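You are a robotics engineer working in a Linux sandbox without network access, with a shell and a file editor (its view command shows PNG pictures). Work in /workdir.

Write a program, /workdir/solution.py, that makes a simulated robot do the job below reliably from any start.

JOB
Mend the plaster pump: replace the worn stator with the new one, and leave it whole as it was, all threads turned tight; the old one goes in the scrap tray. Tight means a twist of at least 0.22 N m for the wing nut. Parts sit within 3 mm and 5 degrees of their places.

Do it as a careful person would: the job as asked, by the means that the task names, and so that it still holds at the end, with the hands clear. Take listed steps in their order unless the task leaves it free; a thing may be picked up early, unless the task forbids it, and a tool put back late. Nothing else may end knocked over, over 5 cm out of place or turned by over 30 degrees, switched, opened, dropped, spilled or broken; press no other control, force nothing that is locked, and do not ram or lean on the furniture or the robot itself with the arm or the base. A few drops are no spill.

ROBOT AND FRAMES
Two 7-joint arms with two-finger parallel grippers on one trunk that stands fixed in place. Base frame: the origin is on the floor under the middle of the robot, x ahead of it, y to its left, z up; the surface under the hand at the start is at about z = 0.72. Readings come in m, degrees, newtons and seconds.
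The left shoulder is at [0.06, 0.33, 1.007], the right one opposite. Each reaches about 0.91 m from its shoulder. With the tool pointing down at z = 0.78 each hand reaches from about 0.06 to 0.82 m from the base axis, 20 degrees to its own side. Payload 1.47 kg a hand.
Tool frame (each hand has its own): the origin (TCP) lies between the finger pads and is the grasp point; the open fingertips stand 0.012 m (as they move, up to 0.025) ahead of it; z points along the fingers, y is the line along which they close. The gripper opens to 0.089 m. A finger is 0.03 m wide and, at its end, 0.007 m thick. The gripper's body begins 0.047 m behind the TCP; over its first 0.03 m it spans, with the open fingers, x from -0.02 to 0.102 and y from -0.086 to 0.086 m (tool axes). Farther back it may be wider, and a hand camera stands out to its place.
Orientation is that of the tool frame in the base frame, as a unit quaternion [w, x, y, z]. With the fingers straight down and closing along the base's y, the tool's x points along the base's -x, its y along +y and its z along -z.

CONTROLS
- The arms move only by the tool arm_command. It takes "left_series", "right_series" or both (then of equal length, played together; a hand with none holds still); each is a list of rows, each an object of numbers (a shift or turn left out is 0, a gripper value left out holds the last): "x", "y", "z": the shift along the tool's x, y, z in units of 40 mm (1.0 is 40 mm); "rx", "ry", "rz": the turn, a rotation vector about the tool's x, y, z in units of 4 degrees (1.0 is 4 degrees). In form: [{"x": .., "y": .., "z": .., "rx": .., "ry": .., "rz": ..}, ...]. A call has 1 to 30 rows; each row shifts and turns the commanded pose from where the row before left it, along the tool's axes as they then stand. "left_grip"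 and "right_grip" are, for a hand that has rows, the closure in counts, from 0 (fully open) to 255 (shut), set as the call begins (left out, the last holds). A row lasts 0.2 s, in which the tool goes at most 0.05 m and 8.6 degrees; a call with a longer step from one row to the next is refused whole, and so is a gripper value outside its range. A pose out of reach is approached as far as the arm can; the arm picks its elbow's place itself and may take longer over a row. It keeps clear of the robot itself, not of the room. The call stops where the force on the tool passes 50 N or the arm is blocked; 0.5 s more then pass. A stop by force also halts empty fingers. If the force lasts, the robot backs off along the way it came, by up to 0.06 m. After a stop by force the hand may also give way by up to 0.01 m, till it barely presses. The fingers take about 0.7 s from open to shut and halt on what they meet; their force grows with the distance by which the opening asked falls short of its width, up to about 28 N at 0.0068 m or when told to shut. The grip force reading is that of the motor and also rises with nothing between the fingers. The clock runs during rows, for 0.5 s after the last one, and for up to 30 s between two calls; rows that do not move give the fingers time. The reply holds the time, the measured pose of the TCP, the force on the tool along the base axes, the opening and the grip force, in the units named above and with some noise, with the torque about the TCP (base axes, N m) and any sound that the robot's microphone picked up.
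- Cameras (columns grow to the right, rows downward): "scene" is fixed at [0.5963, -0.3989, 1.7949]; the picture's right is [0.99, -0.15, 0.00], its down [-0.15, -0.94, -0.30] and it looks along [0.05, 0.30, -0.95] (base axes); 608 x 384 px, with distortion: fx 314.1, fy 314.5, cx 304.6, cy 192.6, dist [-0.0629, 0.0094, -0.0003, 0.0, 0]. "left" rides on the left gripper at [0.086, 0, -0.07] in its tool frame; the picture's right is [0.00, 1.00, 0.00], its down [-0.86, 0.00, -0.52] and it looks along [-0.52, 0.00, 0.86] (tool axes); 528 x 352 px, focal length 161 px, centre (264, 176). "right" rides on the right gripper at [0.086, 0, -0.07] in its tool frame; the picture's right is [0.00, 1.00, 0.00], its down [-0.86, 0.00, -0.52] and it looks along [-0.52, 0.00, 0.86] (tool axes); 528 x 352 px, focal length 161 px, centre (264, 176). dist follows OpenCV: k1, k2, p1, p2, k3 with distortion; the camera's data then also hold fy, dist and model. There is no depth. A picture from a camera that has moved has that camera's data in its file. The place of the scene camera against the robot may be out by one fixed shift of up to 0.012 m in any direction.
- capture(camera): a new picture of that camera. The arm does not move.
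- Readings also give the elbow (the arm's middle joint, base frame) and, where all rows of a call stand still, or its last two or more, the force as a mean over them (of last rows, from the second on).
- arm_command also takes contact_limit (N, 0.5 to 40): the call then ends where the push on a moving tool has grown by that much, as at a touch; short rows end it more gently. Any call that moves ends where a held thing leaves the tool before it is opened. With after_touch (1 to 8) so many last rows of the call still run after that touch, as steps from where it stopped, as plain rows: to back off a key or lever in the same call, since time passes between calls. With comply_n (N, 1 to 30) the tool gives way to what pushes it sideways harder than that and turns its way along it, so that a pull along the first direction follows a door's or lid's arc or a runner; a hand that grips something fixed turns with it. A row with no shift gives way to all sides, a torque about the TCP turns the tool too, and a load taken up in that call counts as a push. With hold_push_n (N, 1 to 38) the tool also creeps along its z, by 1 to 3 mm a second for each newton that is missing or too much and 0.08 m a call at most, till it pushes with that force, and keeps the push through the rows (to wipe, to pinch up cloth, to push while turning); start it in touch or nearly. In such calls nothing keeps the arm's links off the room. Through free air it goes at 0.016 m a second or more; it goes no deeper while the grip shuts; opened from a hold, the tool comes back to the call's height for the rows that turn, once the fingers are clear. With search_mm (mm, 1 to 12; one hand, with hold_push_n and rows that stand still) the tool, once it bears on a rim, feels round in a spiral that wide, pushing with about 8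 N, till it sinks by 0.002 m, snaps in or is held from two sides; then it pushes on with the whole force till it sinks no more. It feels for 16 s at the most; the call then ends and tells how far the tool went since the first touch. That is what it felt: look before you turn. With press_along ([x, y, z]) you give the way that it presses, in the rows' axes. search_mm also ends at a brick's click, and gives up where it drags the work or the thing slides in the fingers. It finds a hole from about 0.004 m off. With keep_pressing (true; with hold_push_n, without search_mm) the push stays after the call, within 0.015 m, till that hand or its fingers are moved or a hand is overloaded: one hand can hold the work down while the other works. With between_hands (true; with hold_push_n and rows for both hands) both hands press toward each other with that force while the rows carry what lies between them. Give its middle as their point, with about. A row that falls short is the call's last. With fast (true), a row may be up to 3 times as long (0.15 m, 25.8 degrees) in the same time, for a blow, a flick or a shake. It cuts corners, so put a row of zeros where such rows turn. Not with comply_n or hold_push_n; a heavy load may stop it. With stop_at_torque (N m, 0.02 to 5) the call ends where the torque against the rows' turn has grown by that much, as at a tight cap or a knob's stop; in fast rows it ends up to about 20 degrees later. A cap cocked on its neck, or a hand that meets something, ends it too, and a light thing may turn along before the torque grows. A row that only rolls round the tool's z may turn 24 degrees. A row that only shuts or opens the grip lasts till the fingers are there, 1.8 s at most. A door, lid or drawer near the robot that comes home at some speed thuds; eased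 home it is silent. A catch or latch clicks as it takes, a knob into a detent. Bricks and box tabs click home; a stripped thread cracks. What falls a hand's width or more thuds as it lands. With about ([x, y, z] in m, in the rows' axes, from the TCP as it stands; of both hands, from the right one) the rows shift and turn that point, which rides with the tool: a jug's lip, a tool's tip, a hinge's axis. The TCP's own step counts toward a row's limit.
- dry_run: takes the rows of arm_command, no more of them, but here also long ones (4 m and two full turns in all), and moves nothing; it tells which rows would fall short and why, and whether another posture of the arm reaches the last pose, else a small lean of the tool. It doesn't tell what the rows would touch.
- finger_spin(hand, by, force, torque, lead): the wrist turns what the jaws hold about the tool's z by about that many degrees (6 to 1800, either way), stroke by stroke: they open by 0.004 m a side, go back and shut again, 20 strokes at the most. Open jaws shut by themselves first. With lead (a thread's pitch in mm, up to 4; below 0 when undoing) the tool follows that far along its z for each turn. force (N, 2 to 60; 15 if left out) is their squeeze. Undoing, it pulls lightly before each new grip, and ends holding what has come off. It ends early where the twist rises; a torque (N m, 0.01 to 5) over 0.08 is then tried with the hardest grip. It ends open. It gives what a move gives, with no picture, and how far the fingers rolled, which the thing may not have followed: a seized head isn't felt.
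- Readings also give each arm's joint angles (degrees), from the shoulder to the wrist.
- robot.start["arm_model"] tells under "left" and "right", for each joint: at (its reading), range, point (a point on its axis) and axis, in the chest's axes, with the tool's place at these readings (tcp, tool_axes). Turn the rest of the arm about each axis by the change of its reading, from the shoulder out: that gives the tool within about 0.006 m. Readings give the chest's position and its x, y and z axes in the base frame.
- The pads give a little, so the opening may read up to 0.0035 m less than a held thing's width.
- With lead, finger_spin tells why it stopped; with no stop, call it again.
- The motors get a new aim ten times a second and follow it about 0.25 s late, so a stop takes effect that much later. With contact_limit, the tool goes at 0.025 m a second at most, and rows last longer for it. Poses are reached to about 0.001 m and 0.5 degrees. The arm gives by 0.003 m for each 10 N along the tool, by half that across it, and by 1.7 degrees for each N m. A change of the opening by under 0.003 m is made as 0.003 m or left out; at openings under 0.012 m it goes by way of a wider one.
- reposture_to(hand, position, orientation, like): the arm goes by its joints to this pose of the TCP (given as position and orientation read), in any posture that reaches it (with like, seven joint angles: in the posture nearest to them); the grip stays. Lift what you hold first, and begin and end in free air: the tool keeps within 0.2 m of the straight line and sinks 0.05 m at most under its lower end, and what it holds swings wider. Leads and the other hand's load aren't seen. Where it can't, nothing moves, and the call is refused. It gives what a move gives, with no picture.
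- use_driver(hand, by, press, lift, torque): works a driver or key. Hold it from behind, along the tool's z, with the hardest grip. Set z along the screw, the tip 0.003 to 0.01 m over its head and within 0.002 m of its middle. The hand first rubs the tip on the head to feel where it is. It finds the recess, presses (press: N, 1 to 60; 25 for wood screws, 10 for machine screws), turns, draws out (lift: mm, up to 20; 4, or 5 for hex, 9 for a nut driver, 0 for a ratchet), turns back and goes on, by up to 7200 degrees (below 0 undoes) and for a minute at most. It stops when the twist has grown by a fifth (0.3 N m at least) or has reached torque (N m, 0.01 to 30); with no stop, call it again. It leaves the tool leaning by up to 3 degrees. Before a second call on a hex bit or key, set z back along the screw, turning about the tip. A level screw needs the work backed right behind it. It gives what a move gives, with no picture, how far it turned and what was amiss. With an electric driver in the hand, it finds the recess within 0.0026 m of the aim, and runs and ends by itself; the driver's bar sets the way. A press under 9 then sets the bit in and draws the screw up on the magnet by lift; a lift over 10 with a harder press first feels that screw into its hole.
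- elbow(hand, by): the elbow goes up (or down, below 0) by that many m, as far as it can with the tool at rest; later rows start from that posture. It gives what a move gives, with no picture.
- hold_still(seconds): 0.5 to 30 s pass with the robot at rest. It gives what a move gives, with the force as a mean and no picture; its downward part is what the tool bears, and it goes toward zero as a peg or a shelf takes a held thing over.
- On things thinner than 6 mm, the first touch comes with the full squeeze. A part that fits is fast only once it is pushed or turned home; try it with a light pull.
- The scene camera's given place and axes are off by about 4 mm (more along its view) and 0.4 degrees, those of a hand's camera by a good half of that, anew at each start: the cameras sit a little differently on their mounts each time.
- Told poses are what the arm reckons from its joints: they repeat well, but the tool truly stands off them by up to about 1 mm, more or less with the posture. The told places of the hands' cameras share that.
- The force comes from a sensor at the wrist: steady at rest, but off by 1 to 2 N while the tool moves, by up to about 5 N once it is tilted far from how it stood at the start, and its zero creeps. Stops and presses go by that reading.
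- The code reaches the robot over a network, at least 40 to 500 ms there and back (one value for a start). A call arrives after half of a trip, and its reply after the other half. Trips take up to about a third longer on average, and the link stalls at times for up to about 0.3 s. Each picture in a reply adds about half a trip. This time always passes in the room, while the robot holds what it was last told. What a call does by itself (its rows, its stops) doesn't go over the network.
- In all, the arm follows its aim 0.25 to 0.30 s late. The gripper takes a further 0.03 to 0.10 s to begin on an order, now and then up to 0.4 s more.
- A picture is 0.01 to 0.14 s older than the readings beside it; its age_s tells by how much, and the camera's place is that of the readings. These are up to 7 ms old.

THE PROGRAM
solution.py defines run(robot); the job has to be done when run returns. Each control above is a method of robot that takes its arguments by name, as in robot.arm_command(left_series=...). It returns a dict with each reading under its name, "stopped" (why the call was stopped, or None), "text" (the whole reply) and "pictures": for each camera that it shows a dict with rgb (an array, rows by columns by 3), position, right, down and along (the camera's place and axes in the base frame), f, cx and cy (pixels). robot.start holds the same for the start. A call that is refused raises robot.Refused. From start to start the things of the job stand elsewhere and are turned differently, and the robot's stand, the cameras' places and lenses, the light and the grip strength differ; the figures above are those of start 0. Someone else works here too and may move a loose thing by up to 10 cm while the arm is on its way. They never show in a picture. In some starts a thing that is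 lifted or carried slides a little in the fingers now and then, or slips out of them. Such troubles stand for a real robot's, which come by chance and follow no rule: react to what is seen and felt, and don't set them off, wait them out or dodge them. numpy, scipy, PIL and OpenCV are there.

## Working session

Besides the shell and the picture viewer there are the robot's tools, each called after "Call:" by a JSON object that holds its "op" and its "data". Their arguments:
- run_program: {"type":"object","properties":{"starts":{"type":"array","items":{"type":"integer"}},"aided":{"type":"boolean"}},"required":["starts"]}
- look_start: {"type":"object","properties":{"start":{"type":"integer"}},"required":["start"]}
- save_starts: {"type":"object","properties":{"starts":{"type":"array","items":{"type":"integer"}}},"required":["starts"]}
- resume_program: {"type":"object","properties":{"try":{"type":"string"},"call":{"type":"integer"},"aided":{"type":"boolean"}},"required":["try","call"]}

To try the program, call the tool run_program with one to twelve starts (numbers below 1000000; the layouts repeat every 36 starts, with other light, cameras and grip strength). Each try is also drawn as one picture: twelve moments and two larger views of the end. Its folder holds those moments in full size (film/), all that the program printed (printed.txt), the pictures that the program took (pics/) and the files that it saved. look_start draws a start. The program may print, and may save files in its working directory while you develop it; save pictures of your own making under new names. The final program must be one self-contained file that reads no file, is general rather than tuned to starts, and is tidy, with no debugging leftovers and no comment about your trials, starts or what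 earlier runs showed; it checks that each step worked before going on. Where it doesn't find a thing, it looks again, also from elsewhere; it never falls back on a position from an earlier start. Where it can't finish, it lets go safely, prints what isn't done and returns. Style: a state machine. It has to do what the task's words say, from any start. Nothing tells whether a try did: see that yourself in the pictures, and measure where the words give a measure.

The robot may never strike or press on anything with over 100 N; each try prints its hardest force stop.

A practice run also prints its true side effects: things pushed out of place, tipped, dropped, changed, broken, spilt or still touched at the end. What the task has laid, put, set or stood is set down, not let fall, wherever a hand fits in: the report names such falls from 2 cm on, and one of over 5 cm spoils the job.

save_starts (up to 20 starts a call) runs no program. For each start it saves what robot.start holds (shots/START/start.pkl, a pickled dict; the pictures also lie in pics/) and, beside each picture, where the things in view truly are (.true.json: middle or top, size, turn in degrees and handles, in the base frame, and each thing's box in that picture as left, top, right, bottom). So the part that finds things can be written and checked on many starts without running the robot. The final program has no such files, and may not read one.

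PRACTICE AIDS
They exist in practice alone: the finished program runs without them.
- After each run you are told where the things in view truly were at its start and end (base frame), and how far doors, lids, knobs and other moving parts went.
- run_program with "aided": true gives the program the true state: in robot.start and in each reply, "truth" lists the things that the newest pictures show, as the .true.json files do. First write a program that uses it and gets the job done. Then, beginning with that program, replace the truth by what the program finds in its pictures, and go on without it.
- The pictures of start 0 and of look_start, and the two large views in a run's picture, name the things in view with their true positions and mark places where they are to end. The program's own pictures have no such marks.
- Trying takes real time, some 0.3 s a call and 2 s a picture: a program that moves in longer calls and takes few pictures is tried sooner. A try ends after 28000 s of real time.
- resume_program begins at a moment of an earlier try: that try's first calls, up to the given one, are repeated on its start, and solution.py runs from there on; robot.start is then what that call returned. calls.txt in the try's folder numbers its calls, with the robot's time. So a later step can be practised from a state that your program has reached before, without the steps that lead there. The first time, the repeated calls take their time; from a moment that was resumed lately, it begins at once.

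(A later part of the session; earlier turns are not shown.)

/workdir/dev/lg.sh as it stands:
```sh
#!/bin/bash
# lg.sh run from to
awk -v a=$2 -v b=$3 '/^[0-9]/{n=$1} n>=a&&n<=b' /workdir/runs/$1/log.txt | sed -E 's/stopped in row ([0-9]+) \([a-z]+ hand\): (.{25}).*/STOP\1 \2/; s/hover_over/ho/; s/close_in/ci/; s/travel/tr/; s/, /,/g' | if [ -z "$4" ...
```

```bash
cd /workdir && dev/lg.sh 024_start116 196 330 | cut -c1-200 | grep -v "align\|PIC"
```

```text
196 t467 start_nut/pick/ci r12 [0.5609,0.2931,0.7583] h-59.6 l0 F [-0.4,0.5,0.5] T-0.01 o0.0283   
197 t468 start_nut/pick/take/jaws/pause r2 [0.561,0.2931,0.7582] h-59.6 l0 F [-0.7,0.4,0.7] T-0.01 o0.0046   
      # {'wing ': [([0.563,0.291,0.732],-60.0,1),([0.663,0.291,0.731],-30.0,0)]}
198 t470 start_nut/pick/feel r7 [0.5605,0.293,0.7881] h-59.6 l0 F [-0.6,-0.2,-0.5] T-0.01 o0.0046   
      # {'wing ': [([0.562,0.291,0.761],-60.0,1),([0.663,0.291,0.731],-30.0,0)]}
199 t471 start_nut/pick/pause r2 [0.5605,0.293,0.788] h-59.6 l0 F [-0.3,0.3,-0.3] T-0.01 o0.0046   
      # {'wing ': [([0.562,0.291,0.761],-60.0,0),([0.663,0.291,0.731],-30.0,0)]}
!!! inject wing nut 4 29
200 t476 start_nut/tr r29 [0.5618,0.2917,0.951] h-59.6 l0 F [-0.4,0.3,0.5] T-0.01 o0.0000  INJECTED DROP 
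      # {'wing ': [([0.559,0.291,0.731],-60.0,0),([0.663,0.291,0.731],-30.0,0)]}
!!! start_nut: the part slipped out of the fingers
201 t477 recover/release/jaws/pause r2 [0.5618,0.2917,0.951] h-59.6 l0 F [-0.3,0.2,0.3] T-0.01 o0.0241   
202 t478 recover/back_off r1 [0.5624,0.2913,0.9705] h-59.6 l0 F [-0.2,0.0,0.3] T0.00 o0.0241   
203 t481 look_for_part/find/scan/tr r13 [0.5618,0.2908,0.9698] h-124.3 l0 F [-0.6,-0.1,0.3] T0.00 o0.0241   
204 t483 look_for_part/find/scan/jaws/pause r2 [0.5619,0.2908,0.9698] h-124.2 l0 F [-0.6,0.1,0.4] T0.00 o0.0889   
206 t484 look_for_part/find/scan/roll r6 [0.5624,0.2904,0.9702] h-4.2 l0 F [-0.2,0.0,0.4] T-0.01 o0.0889   
208 t486 look_for_part/find/scan/roll r6 [0.562,0.2909,0.9706] h115.7 l0 F [0.0,0.1,0.5] T-0.01 o0.0889   
210 t523 start_nut/pick/ci/tr r29 [0.5586,0.2936,0.8184] h-60.5 l0 F [-0.6,-0.2,0.8] T-0.02 o0.0889   
213 t527 start_nut/pick/ci r13 [0.5581,0.2926,0.7577] h-59.7 l0 F [-0.2,0.2,0.4] T-0.01 o0.0283   
214 t529 start_nut/pick/take/jaws/pause r2 [0.5582,0.2927,0.7578] h-59.7 l0 F [-0.1,0.1,0.2] T0.00 o0.0046   
      # {'wing ': [([0.559,0.291,0.732],-60.0,0),([0.663,0.291,0.731],-30.0,0)]}
215 t531 start_nut/pick/feel r7 [0.558,0.2929,0.7882] h-59.7 l0 F [-0.8,-0.1,0.3] T-0.01 o0.0046   
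      # {'wing ': [([0.559,0.292,0.762],-60.0,0),([0.663,0.291,0.731],-30.0,0)]}
216 t532 start_nut/pick/pause r2 [0.5582,0.2925,0.7879] h-59.7 l0 F [-0.7,-0.1,0.5] T-0.01 o0.0046   
      # {'wing ': [([0.559,0.291,0.762],-60.0,0),([0.663,0.291,0.731],-30.0,0)]}
217 t538 start_nut/tr r29 [0.5052,0.4158,0.9395] h100.9 l0 F [-0.4,0.0,0.2] T-0.01 o0.0046   
      # {'wing ': [([0.506,0.417,0.91],101.0,1),([0.663,0.291,0.731],-30.0,0)]}
218 t539 start_nut/tr r3 [0.5052,0.4163,0.9295] h100.9 l0 F [0.0,0.1,0.1] T0.00 o0.0046   
      # {'wing ': [([0.505,0.417,0.9],101.0,1),([0.663,0.291,0.731],-30.0,0)]}
      # {'wing ': [([0.505,0.417,0.899],101.0,1),([0.663,0.291,0.731],-30.0,0)]}
221 t542 start_nut/feel r6 [0.5047,0.4153,0.9115] h101.3 l0 F [-0.3,0.1,-0.2] T0.00 o0.0046   
      # {'wing ': [([0.505,0.416,0.882],101.0,1),([0.663,0.291,0.731],-30.0,0)]}
222 t547 start_nut/wiggle_in r3 [0.5066,0.4142,0.905] h101.1 l1 F [0.5,0.3,0.7] T-0.01 o0.0046  STOP3 it sank and bears again,
      # {'wing ': [([0.507,0.415,0.875],101.0,0),([0.663,0.291,0.731],-30.0,0)]}
223 t552 start_nut/roll r23 [0.5057,0.4163,0.9045] h-79.1 l1 F [5.7,-1.1,-1.5] T0.04 o0.0046   
      # {'wing ': [([0.507,0.415,0.874],-79.0,0),([0.663,0.291,0.731],-30.0,0)]}
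224 t553 start_nut/feel r4 [0.5058,0.4163,0.9045] h-79.3 l1 F [4.3,-0.5,-1.5] T0.03 o0.0046  STOP3 the force on the tool cha
225 t555 start_nut/let_go/release/jaws/pause r2 [0.5059,0.4162,0.9045] h-79.4 l1 F [-0.3,0.3,0.5] T-0.01 o0.0287   
226 t556 start_nut/let_go/back_off r3 [0.5024,0.4174,0.9649] h-78.9 l1 F [-0.6,0.0,0.5] T-0.02 o0.0287   
227 t561 run_nut_down/ci/tr r24 [0.5012,0.4172,0.9613] h73.2 l1 F [-0.1,-0.2,0.3] T0.00 o0.0287   
230 t566 run_nut_down/ci r12 [0.505,0.4162,0.9002] h73.2 l0 F [-0.2,-0.1,0.3] T-0.01 o0.0287   
231 t570 run_nut_down/screw/roll r11 [0.5065,0.4154,0.9002] h-89.2 l0 F [2.3,-1.0,0.8] T0.02 o0.0046   
      # {'wing ': [([0.507,0.415,0.874],91.0,0),([0.663,0.291,0.731],-30.0,0)]}
232 t573 run_nut_down/screw/roll r11 [0.5051,0.4157,0.8995] h91.5 l0 F [-0.4,-0.1,0.4] T0.00 o0.0504   
233 t576 run_nut_down/screw/roll r11 [0.5063,0.415,0.8992] h-89.1 l0 F [3.5,-1.5,0.2] T0.04 o0.0046   
      # {'wing ': [([0.507,0.415,0.873],-89.0,0),([0.663,0.291,0.731],-30.0,0)]}
234 t580 run_nut_down/screw/roll r11 [0.5049,0.4159,0.899] h91.1 l0 F [0.1,-0.1,0.6] T0.00 o0.0504   
235 t583 run_nut_down/screw/roll r11 [0.5065,0.4144,0.8987] h-89.0 l0 F [3.3,-1.6,0.5] T0.03 o0.0046   
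      # {'wing ': [([0.507,0.415,0.872],91.0,0),([0.663,0.291,0.731],-30.0,0)]}
236 t586 run_nut_down/screw/roll r11 [0.5051,0.4163,0.8981] h91.1 l0 F [-0.6,0.1,0.4] T-0.01 o0.0511   
237 t589 run_nut_down/screw/roll r11 [0.5064,0.4143,0.8977] h-88.9 l0 F [2.9,-1.5,0.2] T0.02 o0.0046   
      # {'wing ': [([0.507,0.415,0.872],-89.0,0),([0.663,0.291,0.731],-30.0,0)]}
238 t592 run_nut_down/screw/roll r11 [0.5054,0.4152,0.8976] h91.3 l0 F [-0.3,0.0,0.4] T0.00 o0.0504   
239 t596 run_nut_down/screw/roll r11 [0.5066,0.4145,0.8975] h-88.9 l0 F [3.1,-1.3,0.6] T0.03 o0.0046   
      # {'wing ': [([0.507,0.415,0.871],91.0,0),([0.663,0.291,0.731],-30.0,0)]}
240 t599 run_nut_down/screw/roll r11 [0.5052,0.4155,0.8973] h91.1 l0 F [-0.3,-0.2,0.0] T-0.02 o0.0508   
241 t602 run_nut_down/screw/roll r11 [0.5066,0.4152,0.8963] h-89.4 l0 F [2.1,-1.2,0.2] T0.03 o0.0046   
      # {'wing ': [([0.507,0.415,0.871],-89.0,0),([0.663,0.291,0.731],-30.0,0)]}
242 t605 run_nut_down/screw/roll r11 [0.5049,0.4161,0.8968] h91.3 l0 F [-0.5,-0.1,0.8] T-0.01 o0.0500   
243 t609 run_nut_down/screw/roll r11 [0.5065,0.4146,0.8965] h-89.0 l0 F [3.6,-1.7,0.1] T0.03 o0.0046   
      # {'wing ': [([0.507,0.415,0.87],91.0,0),([0.663,0.291,0.731],-30.0,0)]}
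244 t612 run_nut_down/screw/roll r11 [0.5053,0.4157,0.8961] h91.1 l0 F [-0.5,-0.2,0.6] T-0.02 o0.0504   
245 t616 run_nut_down/screw/roll r11 [0.5066,0.4143,0.8959] h-89.0 l0 F [2.8,-1.3,0.2] T0.03 o0.0046   
      # {'wing ': [([0.507,0.415,0.869],-89.0,0),([0.663,0.291,0.731],-30.0,0)]}
246 t619 run_nut_down/screw/roll r11 [0.5053,0.416,0.8954] h91.5 l1 F [-0.3,0.1,0.5] T-0.01 o0.0500   
247 t622 run_nut_down/screw/roll r11 [0.5065,0.4151,0.8948] h-89.1 l0 F [3.0,-1.3,0.4] T0.03 o0.0046   
      # {'wing ': [([0.507,0.415,0.869],91.0,0),([0.663,0.291,0.731],-30.0,0)]}
248 t626 run_nut_down/screw/roll r11 [0.5048,0.4163,0.895] h91.1 l1 F [-0.5,0.4,0.6] T-0.01 o0.0511   
249 t633 run_nut_down/screw/roll r26 [0.5064,0.4145,0.8946] h-89.0 l0 F [1.6,-2.9,0.7] T0.03 o0.0046   
      # {'wing ': [([0.507,0.415,0.868],-89.0,0),([0.663,0.291,0.731],-30.0,0)]}
250 t636 run_nut_down/screw/roll r11 [0.505,0.4158,0.8939] h91.2 l0 F [-0.8,0.0,0.4] T-0.01 o0.0511   
251 t643 run_nut_down/screw/roll r26 [0.5064,0.4143,0.8938] h-89.1 l0 F [3.4,-1.7,0.3] T0.03 o0.0046   
      # {'wing ': [([0.507,0.415,0.867],91.0,0),([0.663,0.291,0.731],-30.0,0)]}
252 t647 run_nut_down/screw/roll r11 [0.5046,0.416,0.8937] h91.3 l0 F [-0.4,0.3,0.0] T-0.01 o0.0504   
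253 t654 run_nut_down/screw/roll r26 [0.5063,0.4147,0.8933] h-89.1 l1 F [3.6,-1.1,0.7] T0.03 o0.0046   
      # {'outle': [([0.565,0.415,0.87],0.0,1)],'wing ': [([0.507,0.415,0.867],-89.0,0),([0.663,0.291,0.731],-30.0,0)]}
254 t655 run_nut_down/let_go/release/jaws/pause r2 [0.5064,0.4147,0.8932] h-89.0 l1 F [-0.5,0.3,0.7] T-0.01 o0.0287   
255 t656 run_nut_down/let_go/back_off r4 [0.5048,0.416,0.9538] h-89.1 l0 F [-0.7,0.3,0.2] T-0.01 o0.0287   
256 t660 start_nut/pick/ci/tr r15 [0.6639,0.2918,0.8186] h-29.9 l0 F [-0.7,0.3,0.3] T-0.01 o0.0287   
260 t666 start_nut/pick/ci r13 [0.6609,0.2919,0.7576] h-29.4 l0 F [-0.5,0.2,1.0] T0.00 o0.0287   
261 t667 start_nut/pick/take/jaws/pause r2 [0.6611,0.2917,0.7581] h-29.4 l0 F [-0.1,1.1,2.0] T0.00 o0.0046   
      # {'wing ': [([0.507,0.415,0.867],-89.0,0),([0.663,0.291,0.732],-29.0,1)]}
262 t669 start_nut/pick/feel r7 [0.6605,0.2916,0.7879] h-29.4 l0 F [-0.5,0.5,0.2] T-0.02 o0.0046   
      # {'wing ': [([0.507,0.415,0.867],-89.0,0),([0.662,0.291,0.761],-29.0,1)]}
263 t670 start_nut/pick/pause r2 [0.6606,0.2916,0.7877] h-29.4 l0 F [-0.5,0.4,0.3] T-0.02 o0.0046   
264 t672 start_nut/tr r25 [0.6601,0.2917,0.9378] h-29.4 l0 F [-1.0,0.5,0.1] T-0.01 o0.0000  STOP7 the held thing left the t
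      # {'wing ': [([0.507,0.415,0.867],-89.0,0),([0.662,0.291,0.731],-29.0,0)]}
!!! start_nut: the part slipped out of the fingers
265 t673 recover/release/jaws/pause r2 [0.6602,0.2916,0.9373] h-29.4 l0 F [-0.4,0.4,0.4] T-0.01 o0.0241   
266 t674 recover/back_off r2 [0.6599,0.2919,0.9702] h-29.4 l0 F [-0.7,0.0,-0.1] T-0.01 o0.0241   
267 t678 look_for_part/find/scan/tr r16 [0.6602,0.2916,0.9704] h-123.5 l0 F [-0.8,-0.1,-0.1] T-0.01 o0.0241   
268 t679 look_for_part/find/scan/jaws/pause r2 [0.6602,0.2916,0.9704] h-123.5 l0 F [-0.4,-0.1,0.0] T-0.01 o0.0889   
270 t681 look_for_part/find/scan/roll r6 [0.6597,0.292,0.9703] h-3.3 l0 F [-0.2,0.3,0.4] T0.00 o0.0889   
272 t683 look_for_part/find/scan/roll r6 [0.6601,0.2917,0.9699] h116.9 l0 F [-0.5,0.6,0.2] T0.00 o0.0889   
274 t720 start_nut/pick/ci/tr r26 [0.6605,0.2915,0.8184] h-27.9 l0 F [-0.3,0.1,0.5] T0.00 o0.0889   
278 t725 start_nut/pick/ci r12 [0.6597,0.2913,0.7572] h-28.9 l0 F [-0.3,0.1,0.6] T0.00 o0.0287   
279 t727 start_nut/pick/take/jaws/pause r2 [0.6596,0.2913,0.7571] h-28.9 l0 F [-0.2,0.2,0.5] T0.00 o0.0046   
      # {'wing ': [([0.507,0.415,0.867],-89.0,0),([0.662,0.29,0.732],-29.0,1)]}
280 t729 start_nut/pick/feel r7 [0.66,0.2913,0.7872] h-28.9 l0 F [-0.8,0.4,0.1] T-0.01 o0.0046   
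      # {'wing ': [([0.507,0.415,0.867],-89.0,0),([0.662,0.29,0.762],-29.0,1)]}
281 t730 start_nut/pick/pause r2 [0.6601,0.2913,0.7873] h-28.9 l0 F [-0.5,0.3,0.2] T-0.01 o0.0046   
282 t735 start_nut/tr r24 [0.6201,0.4166,0.9379] h98.6 l0 F [-0.5,0.4,0.3] T-0.01 o0.0046   
      # {'wing ': [([0.507,0.415,0.867],-89.0,0),([0.62,0.419,0.912],99.0,1)]}
283 t736 start_nut/tr r3 [0.6199,0.4166,0.9286] h98.6 l0 F [-0.4,0.3,-0.2] T0.00 o0.0046   
      # {'wing ': [([0.507,0.415,0.867],-89.0,0),([0.62,0.419,0.903],99.0,1)]}
      # {'wing ': [([0.507,0.415,0.867],-89.0,0),([0.621,0.419,0.903],99.0,1)]}
286 t740 start_nut/feel r6 [0.6219,0.4165,0.9115] h99.0 l0 F [-0.7,-0.1,0.1] T-0.01 o0.0046   
      # {'wing ': [([0.507,0.415,0.867],-89.0,0),([0.622,0.419,0.886],99.0,1)]}
287 t746 start_nut/wiggle_in r3 [0.6229,0.413,0.9007] h99.0 l0 F [0.2,-0.1,1.0] T0.01 o0.0046  STOP3 it sank and bears again,
      # {'wing ': [([0.507,0.415,0.867],-89.0,0),([0.623,0.415,0.875],99.0,0)]}
288 t751 start_nut/roll r23 [0.6218,0.4175,0.9002] h-81.2 l1 F [7.4,-1.9,-2.3] T0.05 o0.0046   
      # {'wing ': [([0.507,0.415,0.867],-89.0,0),([0.623,0.415,0.874],-81.0,0)]}
289 t752 start_nut/feel r4 [0.6219,0.4175,0.9002] h-81.2 l1 F [0.5,0.5,0.2] T0.00 o0.0046  STOP3 the force on the tool cha
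290 t754 start_nut/let_go/release/jaws/pause r2 [0.6219,0.4175,0.9002] h-81.2 l1 F [-0.1,0.5,0.1] T0.00 o0.0287   
291 t755 start_nut/let_go/back_off r4 [0.6207,0.4178,0.9605] h-81.2 l1 F [-0.6,0.2,0.2] T0.00 o0.0287   
292 t757 run_nut_down/ci/tr r5 [0.6196,0.4172,0.9605] h-81.2 l1 F [-0.3,0.4,0.0] T-0.01 o0.0287   
295 t761 run_nut_down/ci r13 [0.6215,0.4163,0.9012] h-81.2 l0 F [-0.4,0.4,0.3] T0.00 o0.0287   
296 t764 run_nut_down/screw/roll r11 [0.6213,0.4166,0.9012] h99.1 l0 F [-0.8,0.6,0.5] T0.00 o0.0508   
297 t768 run_nut_down/screw/roll r11 [0.6227,0.4141,0.901] h-81.4 l0 F [2.6,-1.1,0.2] T0.03 o0.0046   
      # {'wing ': [([0.507,0.415,0.867],-89.0,0),([0.623,0.415,0.874],99.0,0)]}
298 t771 run_nut_down/screw/roll r11 [0.6207,0.4158,0.9004] h99.1 l0 F [-0.8,0.1,0.4] T0.00 o0.0504   
299 t775 run_nut_down/screw/roll r11 [0.6227,0.4139,0.9003] h-81.1 l0 F [1.9,-2.0,0.1] T0.03 o0.0046   
      # {'wing ': [([0.507,0.415,0.867],-89.0,0),([0.623,0.415,0.873],-81.0,0)]}
300 t778 run_nut_down/screw/roll r11 [0.6211,0.4166,0.9003] h99.1 l0 F [-0.5,0.1,0.6] T0.02 o0.0508   
301 t782 run_nut_down/screw/roll r11 [0.6226,0.4142,0.8996] h-81.2 l0 F [2.0,-2.0,0.1] T0.03 o0.0046   
      # {'wing ': [([0.507,0.415,0.867],-89.0,0),([0.623,0.415,0.872],99.0,0)]}
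302 t785 run_nut_down/screw/roll r11 [0.6215,0.4165,0.8998] h99.1 l0 F [-0.2,0.1,0.1] T-0.01 o0.0508   
303 t788 run_nut_down/screw/roll r11 [0.6227,0.4139,0.8989] h-81.2 l0 F [3.8,-2.2,0.4] T0.02 o0.0046   
      # {'wing ': [([0.507,0.415,0.867],-89.0,0),([0.623,0.415,0.872],-81.0,0)]}
304 t792 run_nut_down/screw/roll r11 [0.6209,0.416,0.8987] h98.9 l0 F [-0.9,0.3,0.1] T0.00 o0.0504   
305 t795 run_nut_down/screw/roll r11 [0.6226,0.4137,0.8987] h-81.2 l0 F [4.7,-2.0,0.4] T0.02 o0.0046   
      # {'wing ': [([0.507,0.415,0.867],-89.0,0),([0.623,0.415,0.871],99.0,0)]}
306 t799 run_nut_down/screw/roll r11 [0.6211,0.4157,0.8978] h98.9 l0 F [-0.4,0.1,0.1] T0.00 o0.0508   
307 t802 run_nut_down/screw/roll r11 [0.6226,0.4144,0.8982] h-81.2 l0 F [1.6,-2.1,0.4] T0.03 o0.0046   
      # {'wing ': [([0.507,0.415,0.867],-89.0,0),([0.623,0.415,0.871],-81.0,0)]}
308 t805 run_nut_down/screw/roll r11 [0.6213,0.4158,0.8981] h99.0 l0 F [-0.2,0.7,0.1] T-0.01 o0.0511   
309 t809 run_nut_down/screw/roll r11 [0.6224,0.4145,0.8973] h-81.2 l0 F [3.2,-1.0,0.3] T0.04 o0.0046   
      # {'wing ': [([0.507,0.415,0.867],-89.0,0),([0.623,0.415,0.87],99.0,0)]}
310 t812 run_nut_down/screw/roll r11 [0.6211,0.4164,0.8967] h99.0 l0 F [-0.3,0.1,0.1] T0.00 o0.0500   
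311 t816 run_nut_down/screw/roll r11 [0.6229,0.4141,0.8969] h-67.2 l0 F [-0.2,0.3,0.4] T-0.02 o0.0046  STOP11 the torque grew by the am
      # {'wing ': [([0.507,0.415,0.867],-89.0,0),([0.623,0.415,0.869],-67.0,0)]}
312 t819 run_nut_down/screw/roll r11 [0.6226,0.4147,0.8967] h112.8 l0 F [-0.3,0.4,0.0] T-0.01 o0.0511   
313 t821 run_nut_down/screw/roll r11 [0.6228,0.4144,0.8966] h101.8 l0 F [0.1,0.2,-0.1] T-0.05 o0.0046  STOP5 the torque grew by the am
      # {'outle': [([0.565,0.415,0.869],0.0,1)],'wing ': [([0.507,0.415,0.867],-89.0,0),([0.623,0.415,0.869],-78.0,0)]}
314 t823 run_nut_down/screw/roll r11 [0.6221,0.4145,0.8964] h50.4 l0 F [-0.7,1.2,0.2] T-0.05 o0.0046  STOP6 the torque grew by the am
      # {'wing ': [([0.507,0.415,0.867],-88.0,0),([0.623,0.415,0.869],-130.0,0)]}
315 t824 run_nut_down/screw/roll r21 [0.6221,0.4143,0.8965] h47.5 l0 F [-0.5,0.4,0.5] T-0.06 o0.0046  STOP5 the torque grew by the am
      # {'wing ': [([0.507,0.415,0.867],-88.0,0),([0.623,0.415,0.869],-132.0,0)]}
316 t826 run_nut_down/screw/roll r21 [0.622,0.4144,0.8965] h40.2 l0 F [-0.7,0.5,0.4] T-0.09 o0.0046  STOP6 the torque grew by the am
      # {'wing ': [([0.507,0.415,0.867],-88.0,0),([0.623,0.415,0.869],-140.0,0)]}
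!!! run_nut_down: the nut runs stiffly
317 t828 recover/release/jaws/pause r2 [0.622,0.4144,0.8965] h40.4 l0 F [-0.4,0.4,0.3] T-0.01 o0.0287   
318 t828 recover/back_off r2 [0.6218,0.4144,0.9365] h40.4 l0 F [-0.5,0.1,0.2] T-0.01 o0.0287   
319 t830 run_nut_down/ci/tr r5 [0.6212,0.4166,0.9559] h40.4 l0 F [-0.5,0.3,0.0] T-0.01 o0.0287   
322 t835 run_nut_down/ci r13 [0.6209,0.4164,0.8954] h40.3 l0 F [-0.3,0.1,0.3] T0.00 o0.0287   
323 t837 run_nut_down/screw/roll r20 [0.6222,0.4153,0.895] h32.6 l1 F [0.0,-0.1,0.4] T-0.05 o0.0046  STOP6 the torque grew by the am
      # {'wing ': [([0.507,0.415,0.867],-88.0,0),([0.623,0.415,0.869],-147.0,0)]}
324 t838 run_nut_down/screw/roll r19 [0.6222,0.4153,0.895] h29.3 l1 F [-0.6,0.1,0.3] T-0.08 o0.0046  STOP5 the torque grew by the am
      # {'wing ': [([0.507,0.415,0.867],-87.0,0),([0.623,0.415,0.869],-151.0,0)]}
325 t840 run_nut_down/screw/roll r19 [0.6222,0.4153,0.895] h27.3 l1 F [-0.5,0.6,0.4] T-0.07 o0.0046  STOP5 the torque grew by the am
      # {'wing ': [([0.507,0.415,0.867],-87.0,0),([0.623,0.415,0.869],-153.0,0)]}
326 t841 run_nut_down/screw/roll r18 [0.6222,0.4153,0.8949] h25.1 l0 F [-0.6,0.5,0.0] T-0.07 o0.0046  STOP5 the torque grew by the am
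      # {'wing ': [([0.507,0.415,0.867],-87.0,0),([0.623,0.415,0.869],-155.0,0)]}
327 t843 run_nut_down/screw/roll r18 [0.6222,0.4153,0.8949] h23.1 l0 F [-0.6,0.4,0.2] T-0.06 o0.0046  STOP5 the torque grew by the am
      # {'wing ': [([0.507,0.415,0.867],-87.0,0),([0.623,0.415,0.869],-157.0,0)]}
!!! run_nut_down: the nut runs stiffly
328 t844 recover/release/jaws/pause r2 [0.6222,0.4154,0.8949] h23.1 l0 F [-0.5,0.2,0.5] T0.00 o0.0287   
329 t845 recover/back_off r3 [0.6219,0.4153,0.9354] h23.1 l0 F [-0.7,0.1,0.1] T-0.01 o0.0287   
330 t847 run_nut_down/ci/tr r5 [0.6209,0.416,0.9556] h23.1 l0 F [-0.2,-0.2,0.2] T0.00 o0.0287   
```

```bash
cd /workdir && dev/lg.sh 024_start116 160 192 | cut -c1-200 | grep -v "align"; echo ......;  dev/lg.sh 024_start116 440 535 | cut -c1-190 | grep -v "align\|PIC\|recover"
```

```text
160 t415 fit_stator/fit/pick/feel r7 [0.7096,0.4651,0.8344] h14.8 l0 F [-0.1,0.2,-3.8] T-0.01 o0.0486   
      # {'new s': [([0.711,0.465,0.8],-153.0,0)]}
161 t416 fit_stator/fit/pick/pause r2 [0.7096,0.4649,0.834] h14.8 l0 F [0.0,0.3,-3.8] T-0.01 o0.0486   
      # {'new s': [([0.711,0.465,0.799],-153.0,0)]}
162 fit_stator/fit/over_seat/measure_load/look PIC
163 t420 fit_stator/fit/over_seat/tr r16 [0.5624,0.4144,0.9468] h15.3 l0 F [-0.5,0.1,-3.7] T-0.01 o0.0486   
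      # {'new s': [([0.564,0.414,0.912],-152.0,0)]}
164 fit_stator/fit/over_seat/measure_load/look PIC
165 t421 fit_stator/fit/over_seat/tr r4 [0.5626,0.4143,0.9472] h15.2 l0 F [-0.3,0.1,-3.7] T-0.01 o0.0486   
166 t423 fit_stator/fit/over_seat/tr r3 [0.5627,0.4143,0.9352] h15.2 l0 F [-0.5,0.1,-3.8] T0.00 o0.0486   
      # {'new s': [([0.564,0.414,0.9],-152.0,0)]}
      # {'new s': [([0.564,0.416,0.9],-152.0,0)]}
169 t431 fit_stator/fit/push_home/feel r29 [0.5635,0.416,0.8309] h15.2 l0 F [-0.7,0.3,-1.9] T-0.02 o0.0483  STOP29 the force on the tool cha
      # {'new s': [([0.565,0.416,0.796],-150.0,0)]}
170 fit_stator/fit/push_home/measure_load/look PIC
171 t432 fit_stator/fit/push_home/let_go/release/jaws/pause r2 [0.5632,0.416,0.8312] h15.2 l1 F [-0.2,0.1,0.6] T0.00 o0.0721   
172 t433 fit_stator/fit/push_home/let_go/back_off r3 [0.5627,0.4155,0.8918] h15.2 l1 F [-0.7,-0.3,0.2] T0.00 o0.0721   
173 t436 fit_flange/fit/pick/ci/tr r10 [0.5635,0.1913,0.8034] h-0.1 l0 F [-0.2,0.0,1.3] T-0.01 o0.0721   
174 fit_flange/fit/pick/ci/look PIC
177 t441 fit_flange/fit/pick/ci r13 [0.5639,0.1926,0.7434] h-0.6 l0 F [0.0,0.1,0.6] T0.00 o0.0861   
178 t442 fit_flange/fit/pick/take/jaws/pause r2 [0.5637,0.1922,0.7435] h-0.3 l1 F [0.4,0.0,0.3] T-0.01 o0.0619   
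      # {'outle': [([0.566,0.192,0.747],-1.0,0)]}
179 t444 fit_flange/fit/pick/feel r7 [0.5637,0.1924,0.7736] h-0.5 l1 F [0.0,0.1,-2.5] T0.00 o0.0619   
      # {'outle': [([0.566,0.192,0.777],-1.0,0)]}
180 t445 fit_flange/fit/pick/pause r2 [0.5637,0.1924,0.7733] h-0.3 l1 F [-0.2,0.1,-2.5] T0.00 o0.0619   
181 fit_flange/fit/over_seat/measure_load/look PIC
182 t449 fit_flange/fit/over_seat/tr r16 [0.5636,0.4161,0.9135] h0.1 l1 F [-0.1,0.1,-2.2] T0.00 o0.0619   
      # {'outle': [([0.566,0.416,0.917],0.0,0)]}
183 fit_flange/fit/over_seat/measure_load/look PIC
184 t451 fit_flange/fit/over_seat/tr r4 [0.5644,0.4154,0.9137] h0.1 l1 F [-0.1,0.2,-2.7] T-0.01 o0.0619   
      # {'outle': [([0.567,0.415,0.917],0.0,0)]}
185 t452 fit_flange/fit/over_seat/tr r3 [0.564,0.416,0.901] h0.1 l1 F [-0.4,-0.2,-2.4] T-0.01 o0.0619   
      # {'outle': [([0.566,0.416,0.904],0.0,1)]}
      # {'outle': [([0.566,0.416,0.905],0.0,0)]}
      # {'outle': [([0.565,0.415,0.904],0.0,0)]}
188 t456 fit_flange/fit/push_home/feel r11 [0.5635,0.4154,0.8654] h0.1 l0 F [-0.5,0.0,-1.9] T0.00 o0.0619  STOP11 the force on the tool cha
      # {'outle': [([0.566,0.415,0.869],0.0,0)]}
189 fit_flange/fit/push_home/measure_load/look PIC
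190 t458 fit_flange/fit/push_home/let_go/release/jaws/pause r2 [0.563,0.4153,0.8653] h0.1 l0 F [-0.4,0.2,0.4] T-0.01 o0.0864   
191 t459 fit_flange/fit/push_home/let_go/back_off r3 [0.5628,0.415,0.9258] h0.1 l0 F [-0.2,0.0,0.4] T-0.01 o0.0864   
192 t462 start_nut/pick/ci/tr r14 [0.5625,0.2906,0.8189] h-60.3 l0 F [-0.3,0.0,0.6] T0.00 o0.0868   
......
441 t1047 run_nut_down/ci/tr r27 [0.6207,0.4171,0.9557] h-66.1 l0 F [-0.4,0.0,0.1] T0.00 o0.0287   
444 t1052 run_nut_down/ci r12 [0.6212,0.4165,0.8953] h-66.0 l0 F [-0.2,0.4,0.0] T-0.01 o0.0287   
445 t1054 run_nut_down/screw/roll r11 [0.6209,0.4162,0.8948] h114.3 l0 F [-0.2,-0.1,0.4] T-0.01 o0.0508   
446 t1056 run_nut_down/screw/roll r26 [0.6218,0.4167,0.8945] h113.0 l0 F [-0.5,0.5,0.1] T-0.07 o0.0046  STOP5 the torque grew by the am
      # {'wing ': [([0.507,0.415,0.867],-80.0,0),([0.623,0.415,0.869],113.0,0)]}
447 t1058 run_nut_down/screw/roll r26 [0.6218,0.4167,0.8945] h111.8 l0 F [-0.2,0.9,0.0] T-0.09 o0.0046  STOP5 the torque grew by the am
      # {'wing ': [([0.507,0.415,0.867],-79.0,0),([0.623,0.415,0.869],112.0,0)]}
448 t1059 run_nut_down/screw/roll r26 [0.6219,0.4167,0.8945] h110.0 l0 F [-0.8,0.6,-0.4] T-0.09 o0.0046  STOP5 the torque grew by the am
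      # {'wing ': [([0.507,0.415,0.867],-79.0,0),([0.623,0.415,0.869],110.0,0)]}
449 t1061 run_nut_down/screw/roll r26 [0.6219,0.4168,0.8945] h108.1 l0 F [-0.5,0.2,0.4] T-0.10 o0.0046  STOP5 the torque grew by the am
      # {'wing ': [([0.507,0.415,0.867],-79.0,0),([0.623,0.415,0.869],108.0,0)]}
450 t1062 run_nut_down/screw/roll r26 [0.6219,0.4168,0.8945] h107.2 l0 F [-0.6,0.5,0.1] T-0.09 o0.0046  STOP5 the torque grew by the am
      # {'wing ': [([0.507,0.415,0.867],-79.0,0),([0.623,0.415,0.869],107.0,0)]}
!!! run_nut_down: the nut runs stiffly
453 t1070 run_nut_down/ci/tr r27 [0.621,0.4172,0.9551] h-72.8 l0 F [-0.6,0.5,0.3] T-0.01 o0.0287   
456 t1075 run_nut_down/ci r13 [0.6204,0.4158,0.8955] h-73.1 l0 F [-0.3,0.6,0.6] T0.00 o0.0287   
457 t1078 run_nut_down/screw/roll r11 [0.6207,0.4162,0.8953] h107.0 l0 F [-0.7,0.4,-0.1] T-0.01 o0.0508   
458 t1080 run_nut_down/screw/roll r26 [0.6221,0.4165,0.8957] h106.1 l0 F [0.3,0.2,0.4] T-0.08 o0.0046  STOP5 the torque grew by the am
      # {'wing ': [([0.507,0.415,0.867],-79.0,0),([0.623,0.415,0.869],106.0,0)]}
459 t1082 run_nut_down/screw/roll r26 [0.6221,0.4166,0.8957] h105.3 l0 F [-0.6,0.0,0.0] T-0.10 o0.0046  STOP5 the torque grew by the am
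      # {'wing ': [([0.507,0.415,0.867],-79.0,0),([0.623,0.415,0.869],105.0,0)]}
460 t1083 run_nut_down/screw/roll r26 [0.6221,0.4166,0.8957] h103.6 l0 F [-0.4,0.6,0.2] T-0.11 o0.0046  STOP5 the torque grew by the am
      # {'wing ': [([0.507,0.415,0.867],-79.0,0),([0.623,0.415,0.869],104.0,0)]}
461 t1085 run_nut_down/screw/roll r26 [0.6222,0.4166,0.8957] h102.6 l0 F [-0.2,0.6,-0.1] T-0.04 o0.0046  STOP5 the torque grew by the am
      # {'wing ': [([0.507,0.415,0.867],-79.0,0),([0.623,0.415,0.869],103.0,0)]}
462 t1086 run_nut_down/screw/roll r26 [0.6222,0.4166,0.8957] h101.8 l0 F [-0.3,0.0,0.2] T-0.11 o0.0046  STOP5 the torque grew by the am
      # {'wing ': [([0.507,0.415,0.867],-79.0,0),([0.623,0.415,0.869],102.0,0)]}
!!! run_nut_down: the nut runs stiffly
465 t1094 run_nut_down/ci/tr r27 [0.6212,0.4164,0.9553] h-78.2 l0 F [-0.1,0.4,-0.4] T-0.01 o0.0287   
468 t1099 run_nut_down/ci r13 [0.6206,0.4168,0.8948] h-78.2 l0 F [-0.4,0.3,0.0] T0.00 o0.0287   
469 t1102 run_nut_down/screw/roll r11 [0.6204,0.417,0.8951] h102.0 l0 F [-0.1,0.7,0.3] T-0.01 o0.0508   
470 t1104 run_nut_down/screw/roll r26 [0.6221,0.4175,0.895] h100.6 l0 F [0.2,0.4,0.1] T-0.08 o0.0046  STOP5 the torque grew by the am
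      # {'wing ': [([0.507,0.415,0.867],-79.0,0),([0.623,0.415,0.869],101.0,0)]}
471 t1105 run_nut_down/screw/roll r26 [0.6221,0.4175,0.895] h99.7 l0 F [0.1,0.7,0.2] T-0.10 o0.0046  STOP5 the torque grew by the am
      # {'wing ': [([0.507,0.415,0.867],-79.0,0),([0.623,0.415,0.869],100.0,0)]}
472 t1107 run_nut_down/screw/roll r26 [0.6221,0.4176,0.895] h98.4 l0 F [-0.5,0.3,0.2] T-0.10 o0.0046  STOP5 the torque grew by the am
      # {'wing ': [([0.507,0.415,0.867],-79.0,0),([0.623,0.415,0.869],98.0,0)]}
473 t1108 run_nut_down/let_go/release/jaws/pause r2 [0.6221,0.4175,0.895] h98.4 l0 F [-0.4,0.1,0.2] T-0.01 o0.0287   
474 t1109 run_nut_down/let_go/back_off r3 [0.6219,0.4174,0.9554] h98.4 l0 F [-0.5,-0.1,0.1] T0.00 o0.0287   
475 t1111 tighten/ci/tr r7 [0.505,0.4153,0.9535] h91.2 l0 F [-0.3,0.2,-0.1] T0.00 o0.0287   
478 t1116 tighten/ci r12 [0.5046,0.4159,0.8936] h90.9 l0 F [-0.3,0.3,0.4] T-0.01 o0.0287   
479 t1117 tighten/screw/roll r28 [0.5064,0.416,0.8935] h92.7 l0 F [0.1,-0.7,0.2] T0.77 o0.0066  STOP1 the torque grew by the am
      # {'wing ': [([0.507,0.415,0.867],-82.0,0),([0.623,0.415,0.869],98.0,0)]}
480 t1118 tighten/screw/roll r4 [0.5065,0.4161,0.8936] h89.8 l0 F [-0.8,-0.1,1.1] T0.86 o0.0077   
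      # {'wing ': [([0.507,0.415,0.867],-84.0,0),([0.623,0.415,0.869],98.0,0)]}
!!! tighten: the fingers missed the wings
      # {'wing ': [([0.507,0.415,0.867],-82.0,0),([0.623,0.415,0.869],100.0,0)]}
483 t1123 look_for_part/find/scan/tr r10 [0.5039,0.4158,0.9705] h129.6 l0 F [-0.2,-0.2,0.4] T-0.01 o0.0315   
484 t1124 look_for_part/find/scan/jaws/pause r2 [0.5039,0.4158,0.9705] h129.6 l0 F [-0.2,0.0,0.4] T-0.02 o0.0889   
486 t1126 look_for_part/find/scan/roll r6 [0.5044,0.4159,0.9705] h9.2 l0 F [0.2,0.3,0.5] T-0.01 o0.0889   
488 t1128 look_for_part/find/scan/roll r6 [0.5043,0.416,0.9704] h-110.9 l0 F [0.0,0.1,0.4] T-0.02 o0.0889   
490 t1164 tighten/ci/tr r27 [0.5045,0.4167,0.9527] h68.7 l0 F [-0.1,0.7,-0.3] T-0.01 o0.0889   
493 t1168 tighten/ci r12 [0.5052,0.4158,0.8924] h70.3 l0 F [0.1,0.4,-0.2] T0.00 o0.0287   
494 t1169 tighten/screw/roll r28 [0.5063,0.4162,0.893] h72.0 l0 F [0.5,-0.9,0.0] T0.88 o0.0175  STOP1 the torque grew by the am
      # {'outle': [([0.565,0.415,0.869],0.0,1)],'wing ': [([0.507,0.415,0.867],-85.0,0),([0.623,0.415,0.869],99.0,0)]}
!!! tighten: the fingers missed the wings
      # {'wing ': [([0.507,0.415,0.867],-83.0,0),([0.623,0.415,0.869],101.0,0)]}
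497 t1175 look_for_part/find/scan/tr r12 [0.5054,0.4154,0.97] h129.4 l0 F [-0.1,0.2,0.1] T-0.01 o0.0413   
498 t1176 look_for_part/find/scan/jaws/pause r2 [0.5055,0.4154,0.97] h129.4 l0 F [-0.1,0.3,0.3] T-0.01 o0.0889   
500 t1178 look_for_part/find/scan/roll r6 [0.5056,0.4155,0.9698] h9.2 l0 F [0.2,0.4,-0.2] T-0.02 o0.0889   
502 t1180 look_for_part/find/scan/roll r6 [0.5052,0.4156,0.9699] h-110.6 l0 F [0.2,0.4,0.2] T0.00 o0.0889   
504 t1217 tighten/ci/tr r30 [0.505,0.4155,0.9531] h95.4 l0 F [0.8,0.1,0.5] T-0.01 o0.0889   
507 t1221 tighten/ci r13 [0.5052,0.4167,0.8935] h97.0 l0 F [-0.1,0.2,0.0] T-0.01 o0.0287   
508 t1223 tighten/screw/roll r28 [0.5062,0.417,0.8936] h96.3 l0 F [0.4,-0.1,0.7] T0.10 o0.0046  STOP6 the torque grew by the am
509 t1225 tighten/screw/roll r4 [0.5063,0.417,0.8936] h94.5 l0 F [0.0,-0.4,0.3] T0.62 o0.0049   
      # {'wing ': [([0.507,0.415,0.867],-85.0,0),([0.623,0.415,0.869],101.0,0)]}
510 t1226 tighten/pause r2 [0.5063,0.417,0.8936] h94.3 l0 F [0.1,-0.6,0.5] T0.50 o0.0049   
!!! nut tightened to 0.57 N m
511 t1227 tighten/let_go/release/jaws/pause r2 [0.5063,0.417,0.8936] h93.3 l0 F [0.1,0.4,0.3] T0.00 o0.0287   
      # {'wing ': [([0.507,0.415,0.867],-84.0,0),([0.623,0.415,0.869],101.0,0)]}
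512 t1228 tighten/let_go/back_off r4 [0.5056,0.4166,0.9531] h93.3 l0 F [0.2,0.2,0.1] T-0.01 o0.0287   
513 t1230 tighten/ci/tr r7 [0.6211,0.4161,0.955] h98.3 l0 F [0.2,0.1,0.3] T-0.01 o0.0287   
516 t1235 tighten/ci r13 [0.6209,0.417,0.8947] h98.8 l0 F [0.1,0.8,0.1] T-0.01 o0.0287   
517 t1238 tighten/screw/roll r28 [0.6224,0.4173,0.8949] h91.0 l0 F [0.1,0.4,0.2] T0.01 o0.0046  STOP9 the torque grew by the am
      # {'outle': [([0.565,0.415,0.869],-1.0,1)],'wing ': [([0.507,0.415,0.867],-84.0,0),([0.623,0.415,0.869],91.0,0)]}
518 t1240 tighten/screw/roll r4 [0.6225,0.4173,0.8949] h88.2 l0 F [0.4,0.1,0.2] T0.17 o0.0046   
      # {'wing ': [([0.507,0.415,0.867],-84.0,0),([0.623,0.415,0.869],89.0,0)]}
519 t1241 tighten/pause r2 [0.6225,0.4173,0.8949] h88.1 l0 F [0.5,0.2,0.4] T0.10 o0.0046   
      # {'wing ': [([0.507,0.415,0.867],-84.0,0),([0.623,0.415,0.869],88.0,0)]}
520 t1242 tighten/screw/roll r4 [0.6226,0.4173,0.8949] h85.5 l0 F [0.4,0.3,0.3] T0.16 o0.0046   
      # {'wing ': [([0.507,0.415,0.867],-84.0,0),([0.623,0.415,0.869],86.0,0)]}
521 t1243 tighten/pause r2 [0.6226,0.4172,0.8949] h85.4 l0 F [0.3,0.3,0.1] T0.10 o0.0046   
522 t1245 tighten/screw/roll r4 [0.6227,0.4172,0.8949] h82.5 l0 F [0.2,0.1,0.3] T0.22 o0.0046   
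      # {'wing ': [([0.507,0.415,0.867],-84.0,0),([0.623,0.415,0.869],83.0,0)]}
523 t1246 tighten/pause r2 [0.6227,0.4172,0.8949] h82.3 l0 F [0.3,0.1,0.6] T0.15 o0.0046   
524 t1247 tighten/screw/roll r4 [0.6228,0.4172,0.8949] h79.4 l0 F [0.6,-0.4,0.4] T0.22 o0.0046   
      # {'wing ': [([0.507,0.415,0.867],-84.0,0),([0.623,0.415,0.869],80.0,0)]}
525 t1248 tighten/pause r2 [0.6228,0.4172,0.8949] h79.1 l0 F [0.6,-0.2,0.3] T0.16 o0.0046   
526 t1249 tighten/screw/roll r4 [0.6229,0.4172,0.8949] h76.5 l0 F [0.6,-0.6,0.2] T0.21 o0.0046   
      # {'wing ': [([0.507,0.415,0.867],-84.0,0),([0.623,0.415,0.869],77.0,0)]}
527 t1250 tighten/pause r2 [0.6229,0.4172,0.8949] h76.4 l0 F [0.5,-0.4,0.2] T0.14 o0.0046   
528 t1252 tighten/screw/roll r4 [0.6229,0.4171,0.8949] h73.7 l1 F [2.6,-0.4,0.1] T0.27 o0.0046   
      # {'wing ': [([0.507,0.415,0.867],-84.0,0),([0.623,0.415,0.869],74.0,0)]}
529 t1253 tighten/pause r2 [0.6229,0.4171,0.8949] h73.6 l1 F [2.4,-1.0,0.0] T0.16 o0.0046   
530 t1254 tighten/screw/roll r4 [0.6229,0.4172,0.8955] h70.7 l1 F [2.8,-0.9,0.4] T0.21 o0.0046   
      # {'wing ': [([0.507,0.415,0.867],-84.0,0),([0.623,0.415,0.869],71.0,0)]}
531 t1255 tighten/pause r2 [0.623,0.4172,0.8955] h70.4 l0 F [2.8,-0.5,0.4] T0.21 o0.0046   
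532 t1256 tighten/screw/roll r4 [0.6231,0.4171,0.8954] h67.6 l1 F [2.7,-1.6,0.7] T0.24 o0.0046   
      # {'wing ': [([0.507,0.415,0.867],-84.0,0),([0.623,0.415,0.869],68.0,0)]}
533 t1257 tighten/pause r2 [0.6231,0.4171,0.8954] h67.3 l1 F [2.9,-1.0,0.8] T0.19 o0.0046   
534 t1259 tighten/screw/roll r4 [0.6231,0.4171,0.8954] h64.7 l1 F [2.5,-1.7,0.4] T0.25 o0.0046   
      # {'wing ': [([0.507,0.415,0.867],-84.0,0),([0.623,0.415,0.869],65.0,0)]}
535 t1260 tighten/pause r2 [0.6232,0.4171,0.8954] h64.6 l1 F [2.9,-1.4,0.4] T0.18 o0.0046   
```

```bash
cd /workdir && dev/lg.sh 024_start115 98 112 | cut -c1-200 | grep -v "align\|PIC\|scan"; dev/lg.sh 024_start115 143 162 | cut -c1-200 | grep -v "align\|scan"; dev/lg.sh 024_start115 288 312 | cut -c1-200 | grep -v "align\|scan"; cd dev; OMP_NUM_THREADS=1 python3 t_search.py 024_start112:62 024_start115:103 024_start115:152 024_start118:147 024_start118:154
```

```text
98 t279 lift_flange/park/put_down/tr r23 [0.4455,-0.1429,0.9347] h60.0 l2 F [0.3,-0.3,-0.1] T0.00 o0.0000  INJECTED DROP 
      # {'outle': [([0.488,-0.059,0.747],-29.0,0)],'worm ': [([0.54,0.068,0.724],-42.0,None)]}
!!! lift_flange: the part slipped out of the fingers
99 t281 recover/release/jaws/pause r2 [0.4455,-0.1429,0.9347] h60.0 l2 F [0.3,-0.3,-0.1] T0.00 o0.0240   
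100 t282 recover/back_off r2 [0.4435,-0.1431,0.9702] h60.0 l3 F [0.3,-0.6,-0.3] T-0.01 o0.0240   
108 t326 scrap_stator/pick/ci/tr r15 [0.6435,-0.1319,0.8893] h-29.9 l15 F [0.3,-0.5,-0.9] T0.01 o0.0888   
111 t331 scrap_stator/pick/ci r12 [0.6579,-0.1412,0.8311] h-29.9 l15 F [0.2,-0.4,0.0] T0.01 o0.0741   
112 t333 scrap_stator/pick/take/jaws/pause r2 [0.6578,-0.1412,0.8312] h-30.1 l15 F [-0.7,-0.7,-0.2] T0.01 o0.0483   
143 t388 fit_stator/fit/push_home/let_go/back_off r4 [0.6433,-0.1313,0.8892] h-30.2 l15 F [0.3,-0.6,-0.4] T0.01 o0.0735   
144 t391 fit_flange/fit/pick/ci/tr r10 [0.4879,-0.0585,0.8022] h-29.8 l0 F [0.1,-0.7,-0.1] T-0.01 o0.0735   
145 fit_flange/fit/pick/ci/look PIC
148 t396 fit_flange/fit/pick/ci r13 [0.4881,-0.058,0.7673] h-29.2 l0 F [-0.6,-1.0,2.0] T-0.02 o0.0855  STOP11 the force on the tool cha
!!! fit_flange: the fingers met something on the way to the flange
149 t397 recover/back_off r2 [0.4876,-0.0578,0.8072] h-29.5 l0 F [0.0,-0.5,-0.1] T-0.01 o0.0855   
157 t439 fit_flange/fit/pick/ci/tr r8 [0.4878,-0.0587,0.8019] h150.7 l0 F [0.1,-0.4,-0.2] T-0.02 o0.0885   
158 fit_flange/fit/pick/ci/look PIC
161 t444 fit_flange/fit/pick/ci r13 [0.4887,-0.0581,0.7676] h150.7 l0 F [-0.4,-0.8,2.4] T-0.01 o0.0861  STOP10 the force on the tool cha
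!!! fit_flange: the fingers met something on the way to the flange
162 t446 recover/back_off r3 [0.4883,-0.0589,0.8063] h150.7 l0 F [0.0,-0.2,-0.1] T-0.01 o0.0855   
289 t948 fit_flange/fit/pick/ci/tr r19 [0.4619,-0.0436,0.7973] h-29.6 l30 F [0.0,-1.2,-0.7] T0.06 o0.0885   
290 fit_flange/fit/pick/ci/look PIC
293 t953 fit_flange/fit/pick/ci r12 [0.4819,-0.0551,0.7615] h-29.6 l30 F [-0.4,-2.4,0.3] T0.07 o0.0855  STOP11 the force on the tool cha
!!! fit_flange: the fingers met something on the way to the flange
294 t954 recover/back_off r2 [0.464,-0.0457,0.7955] h-29.6 l30 F [0.2,-0.9,-0.9] T0.04 o0.0855   
302 t1001 fit_flange/fit/pick/ci/tr r30 [0.4878,-0.0583,0.9697] h-69.8 l0 F [-0.1,-0.4,-0.4] T0.00 o0.0885   
303 t1004 fit_flange/fit/pick/ci/tr r9 [0.4881,-0.0578,0.8359] h-109.7 l0 F [0.3,-0.6,-0.3] T0.00 o0.0885   
304 fit_flange/fit/pick/ci/look PIC
307 t1009 fit_flange/fit/pick/ci r13 [0.4882,-0.0586,0.7763] h-109.6 l0 F [0.1,-0.6,0.2] T0.00 o0.0564   
308 t1011 fit_flange/fit/pick/take/jaws/pause r2 [0.4882,-0.0588,0.7764] h-109.7 l0 F [0.3,-1.4,-0.2] T-0.02 o0.0315   
309 t1013 fit_flange/fit/pick/feel r7 [0.489,-0.0591,0.8065] h-109.6 l0 F [-0.2,-0.6,-3.1] T-0.01 o0.0315   
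      # {'outle': [([0.489,-0.059,0.777],-29.0,0)]}
310 t1014 fit_flange/fit/pick/pause r2 [0.489,-0.059,0.8063] h-109.6 l0 F [-0.3,-0.7,-3.0] T-0.01 o0.0315   
311 t1020 fit_flange/fit/park/put_down/tr r21 [0.4639,-0.1233,0.8211] h10.0 l0 F [0.1,-0.8,-3.2] T0.00 o0.0315   
      # {'outle': [([0.464,-0.123,0.792],90.0,0)]}
312 fit_flange/fit/park/put_down/measure_load/look PIC
024_start112 64 wing nut [ 0.61 -0.19] [([0.617, -0.1, 0.875], 0), ([0.699, -0.182, 0.867], 0), ([0.573, -0.211, 0.728], 120)] -> none  24s 
024_start115 103 flange [ 0.45 -0.14] [([0.488, -0.059, 0.747], 0)] -> [ 0.488 -0.059  0.747] m0.95 s0.62 p1.00 tilt0 err0  25s 
024_start115 152 flange [ 0.49 -0.06] [([0.488, -0.059, 0.747], 0)] -> [ 0.488 -0.059  0.747] m0.94 s0.66 p1.00 tilt0 err0  25s 
024_start118 147 flange [ 0.48 -0.35] [([0.509, -0.339, 0.744], 111)] -> none  23s 
024_start118 154 flange [ 0.51 -0.35] [([0.509, -0.339, 0.744], 111)] -> none  22s 
```

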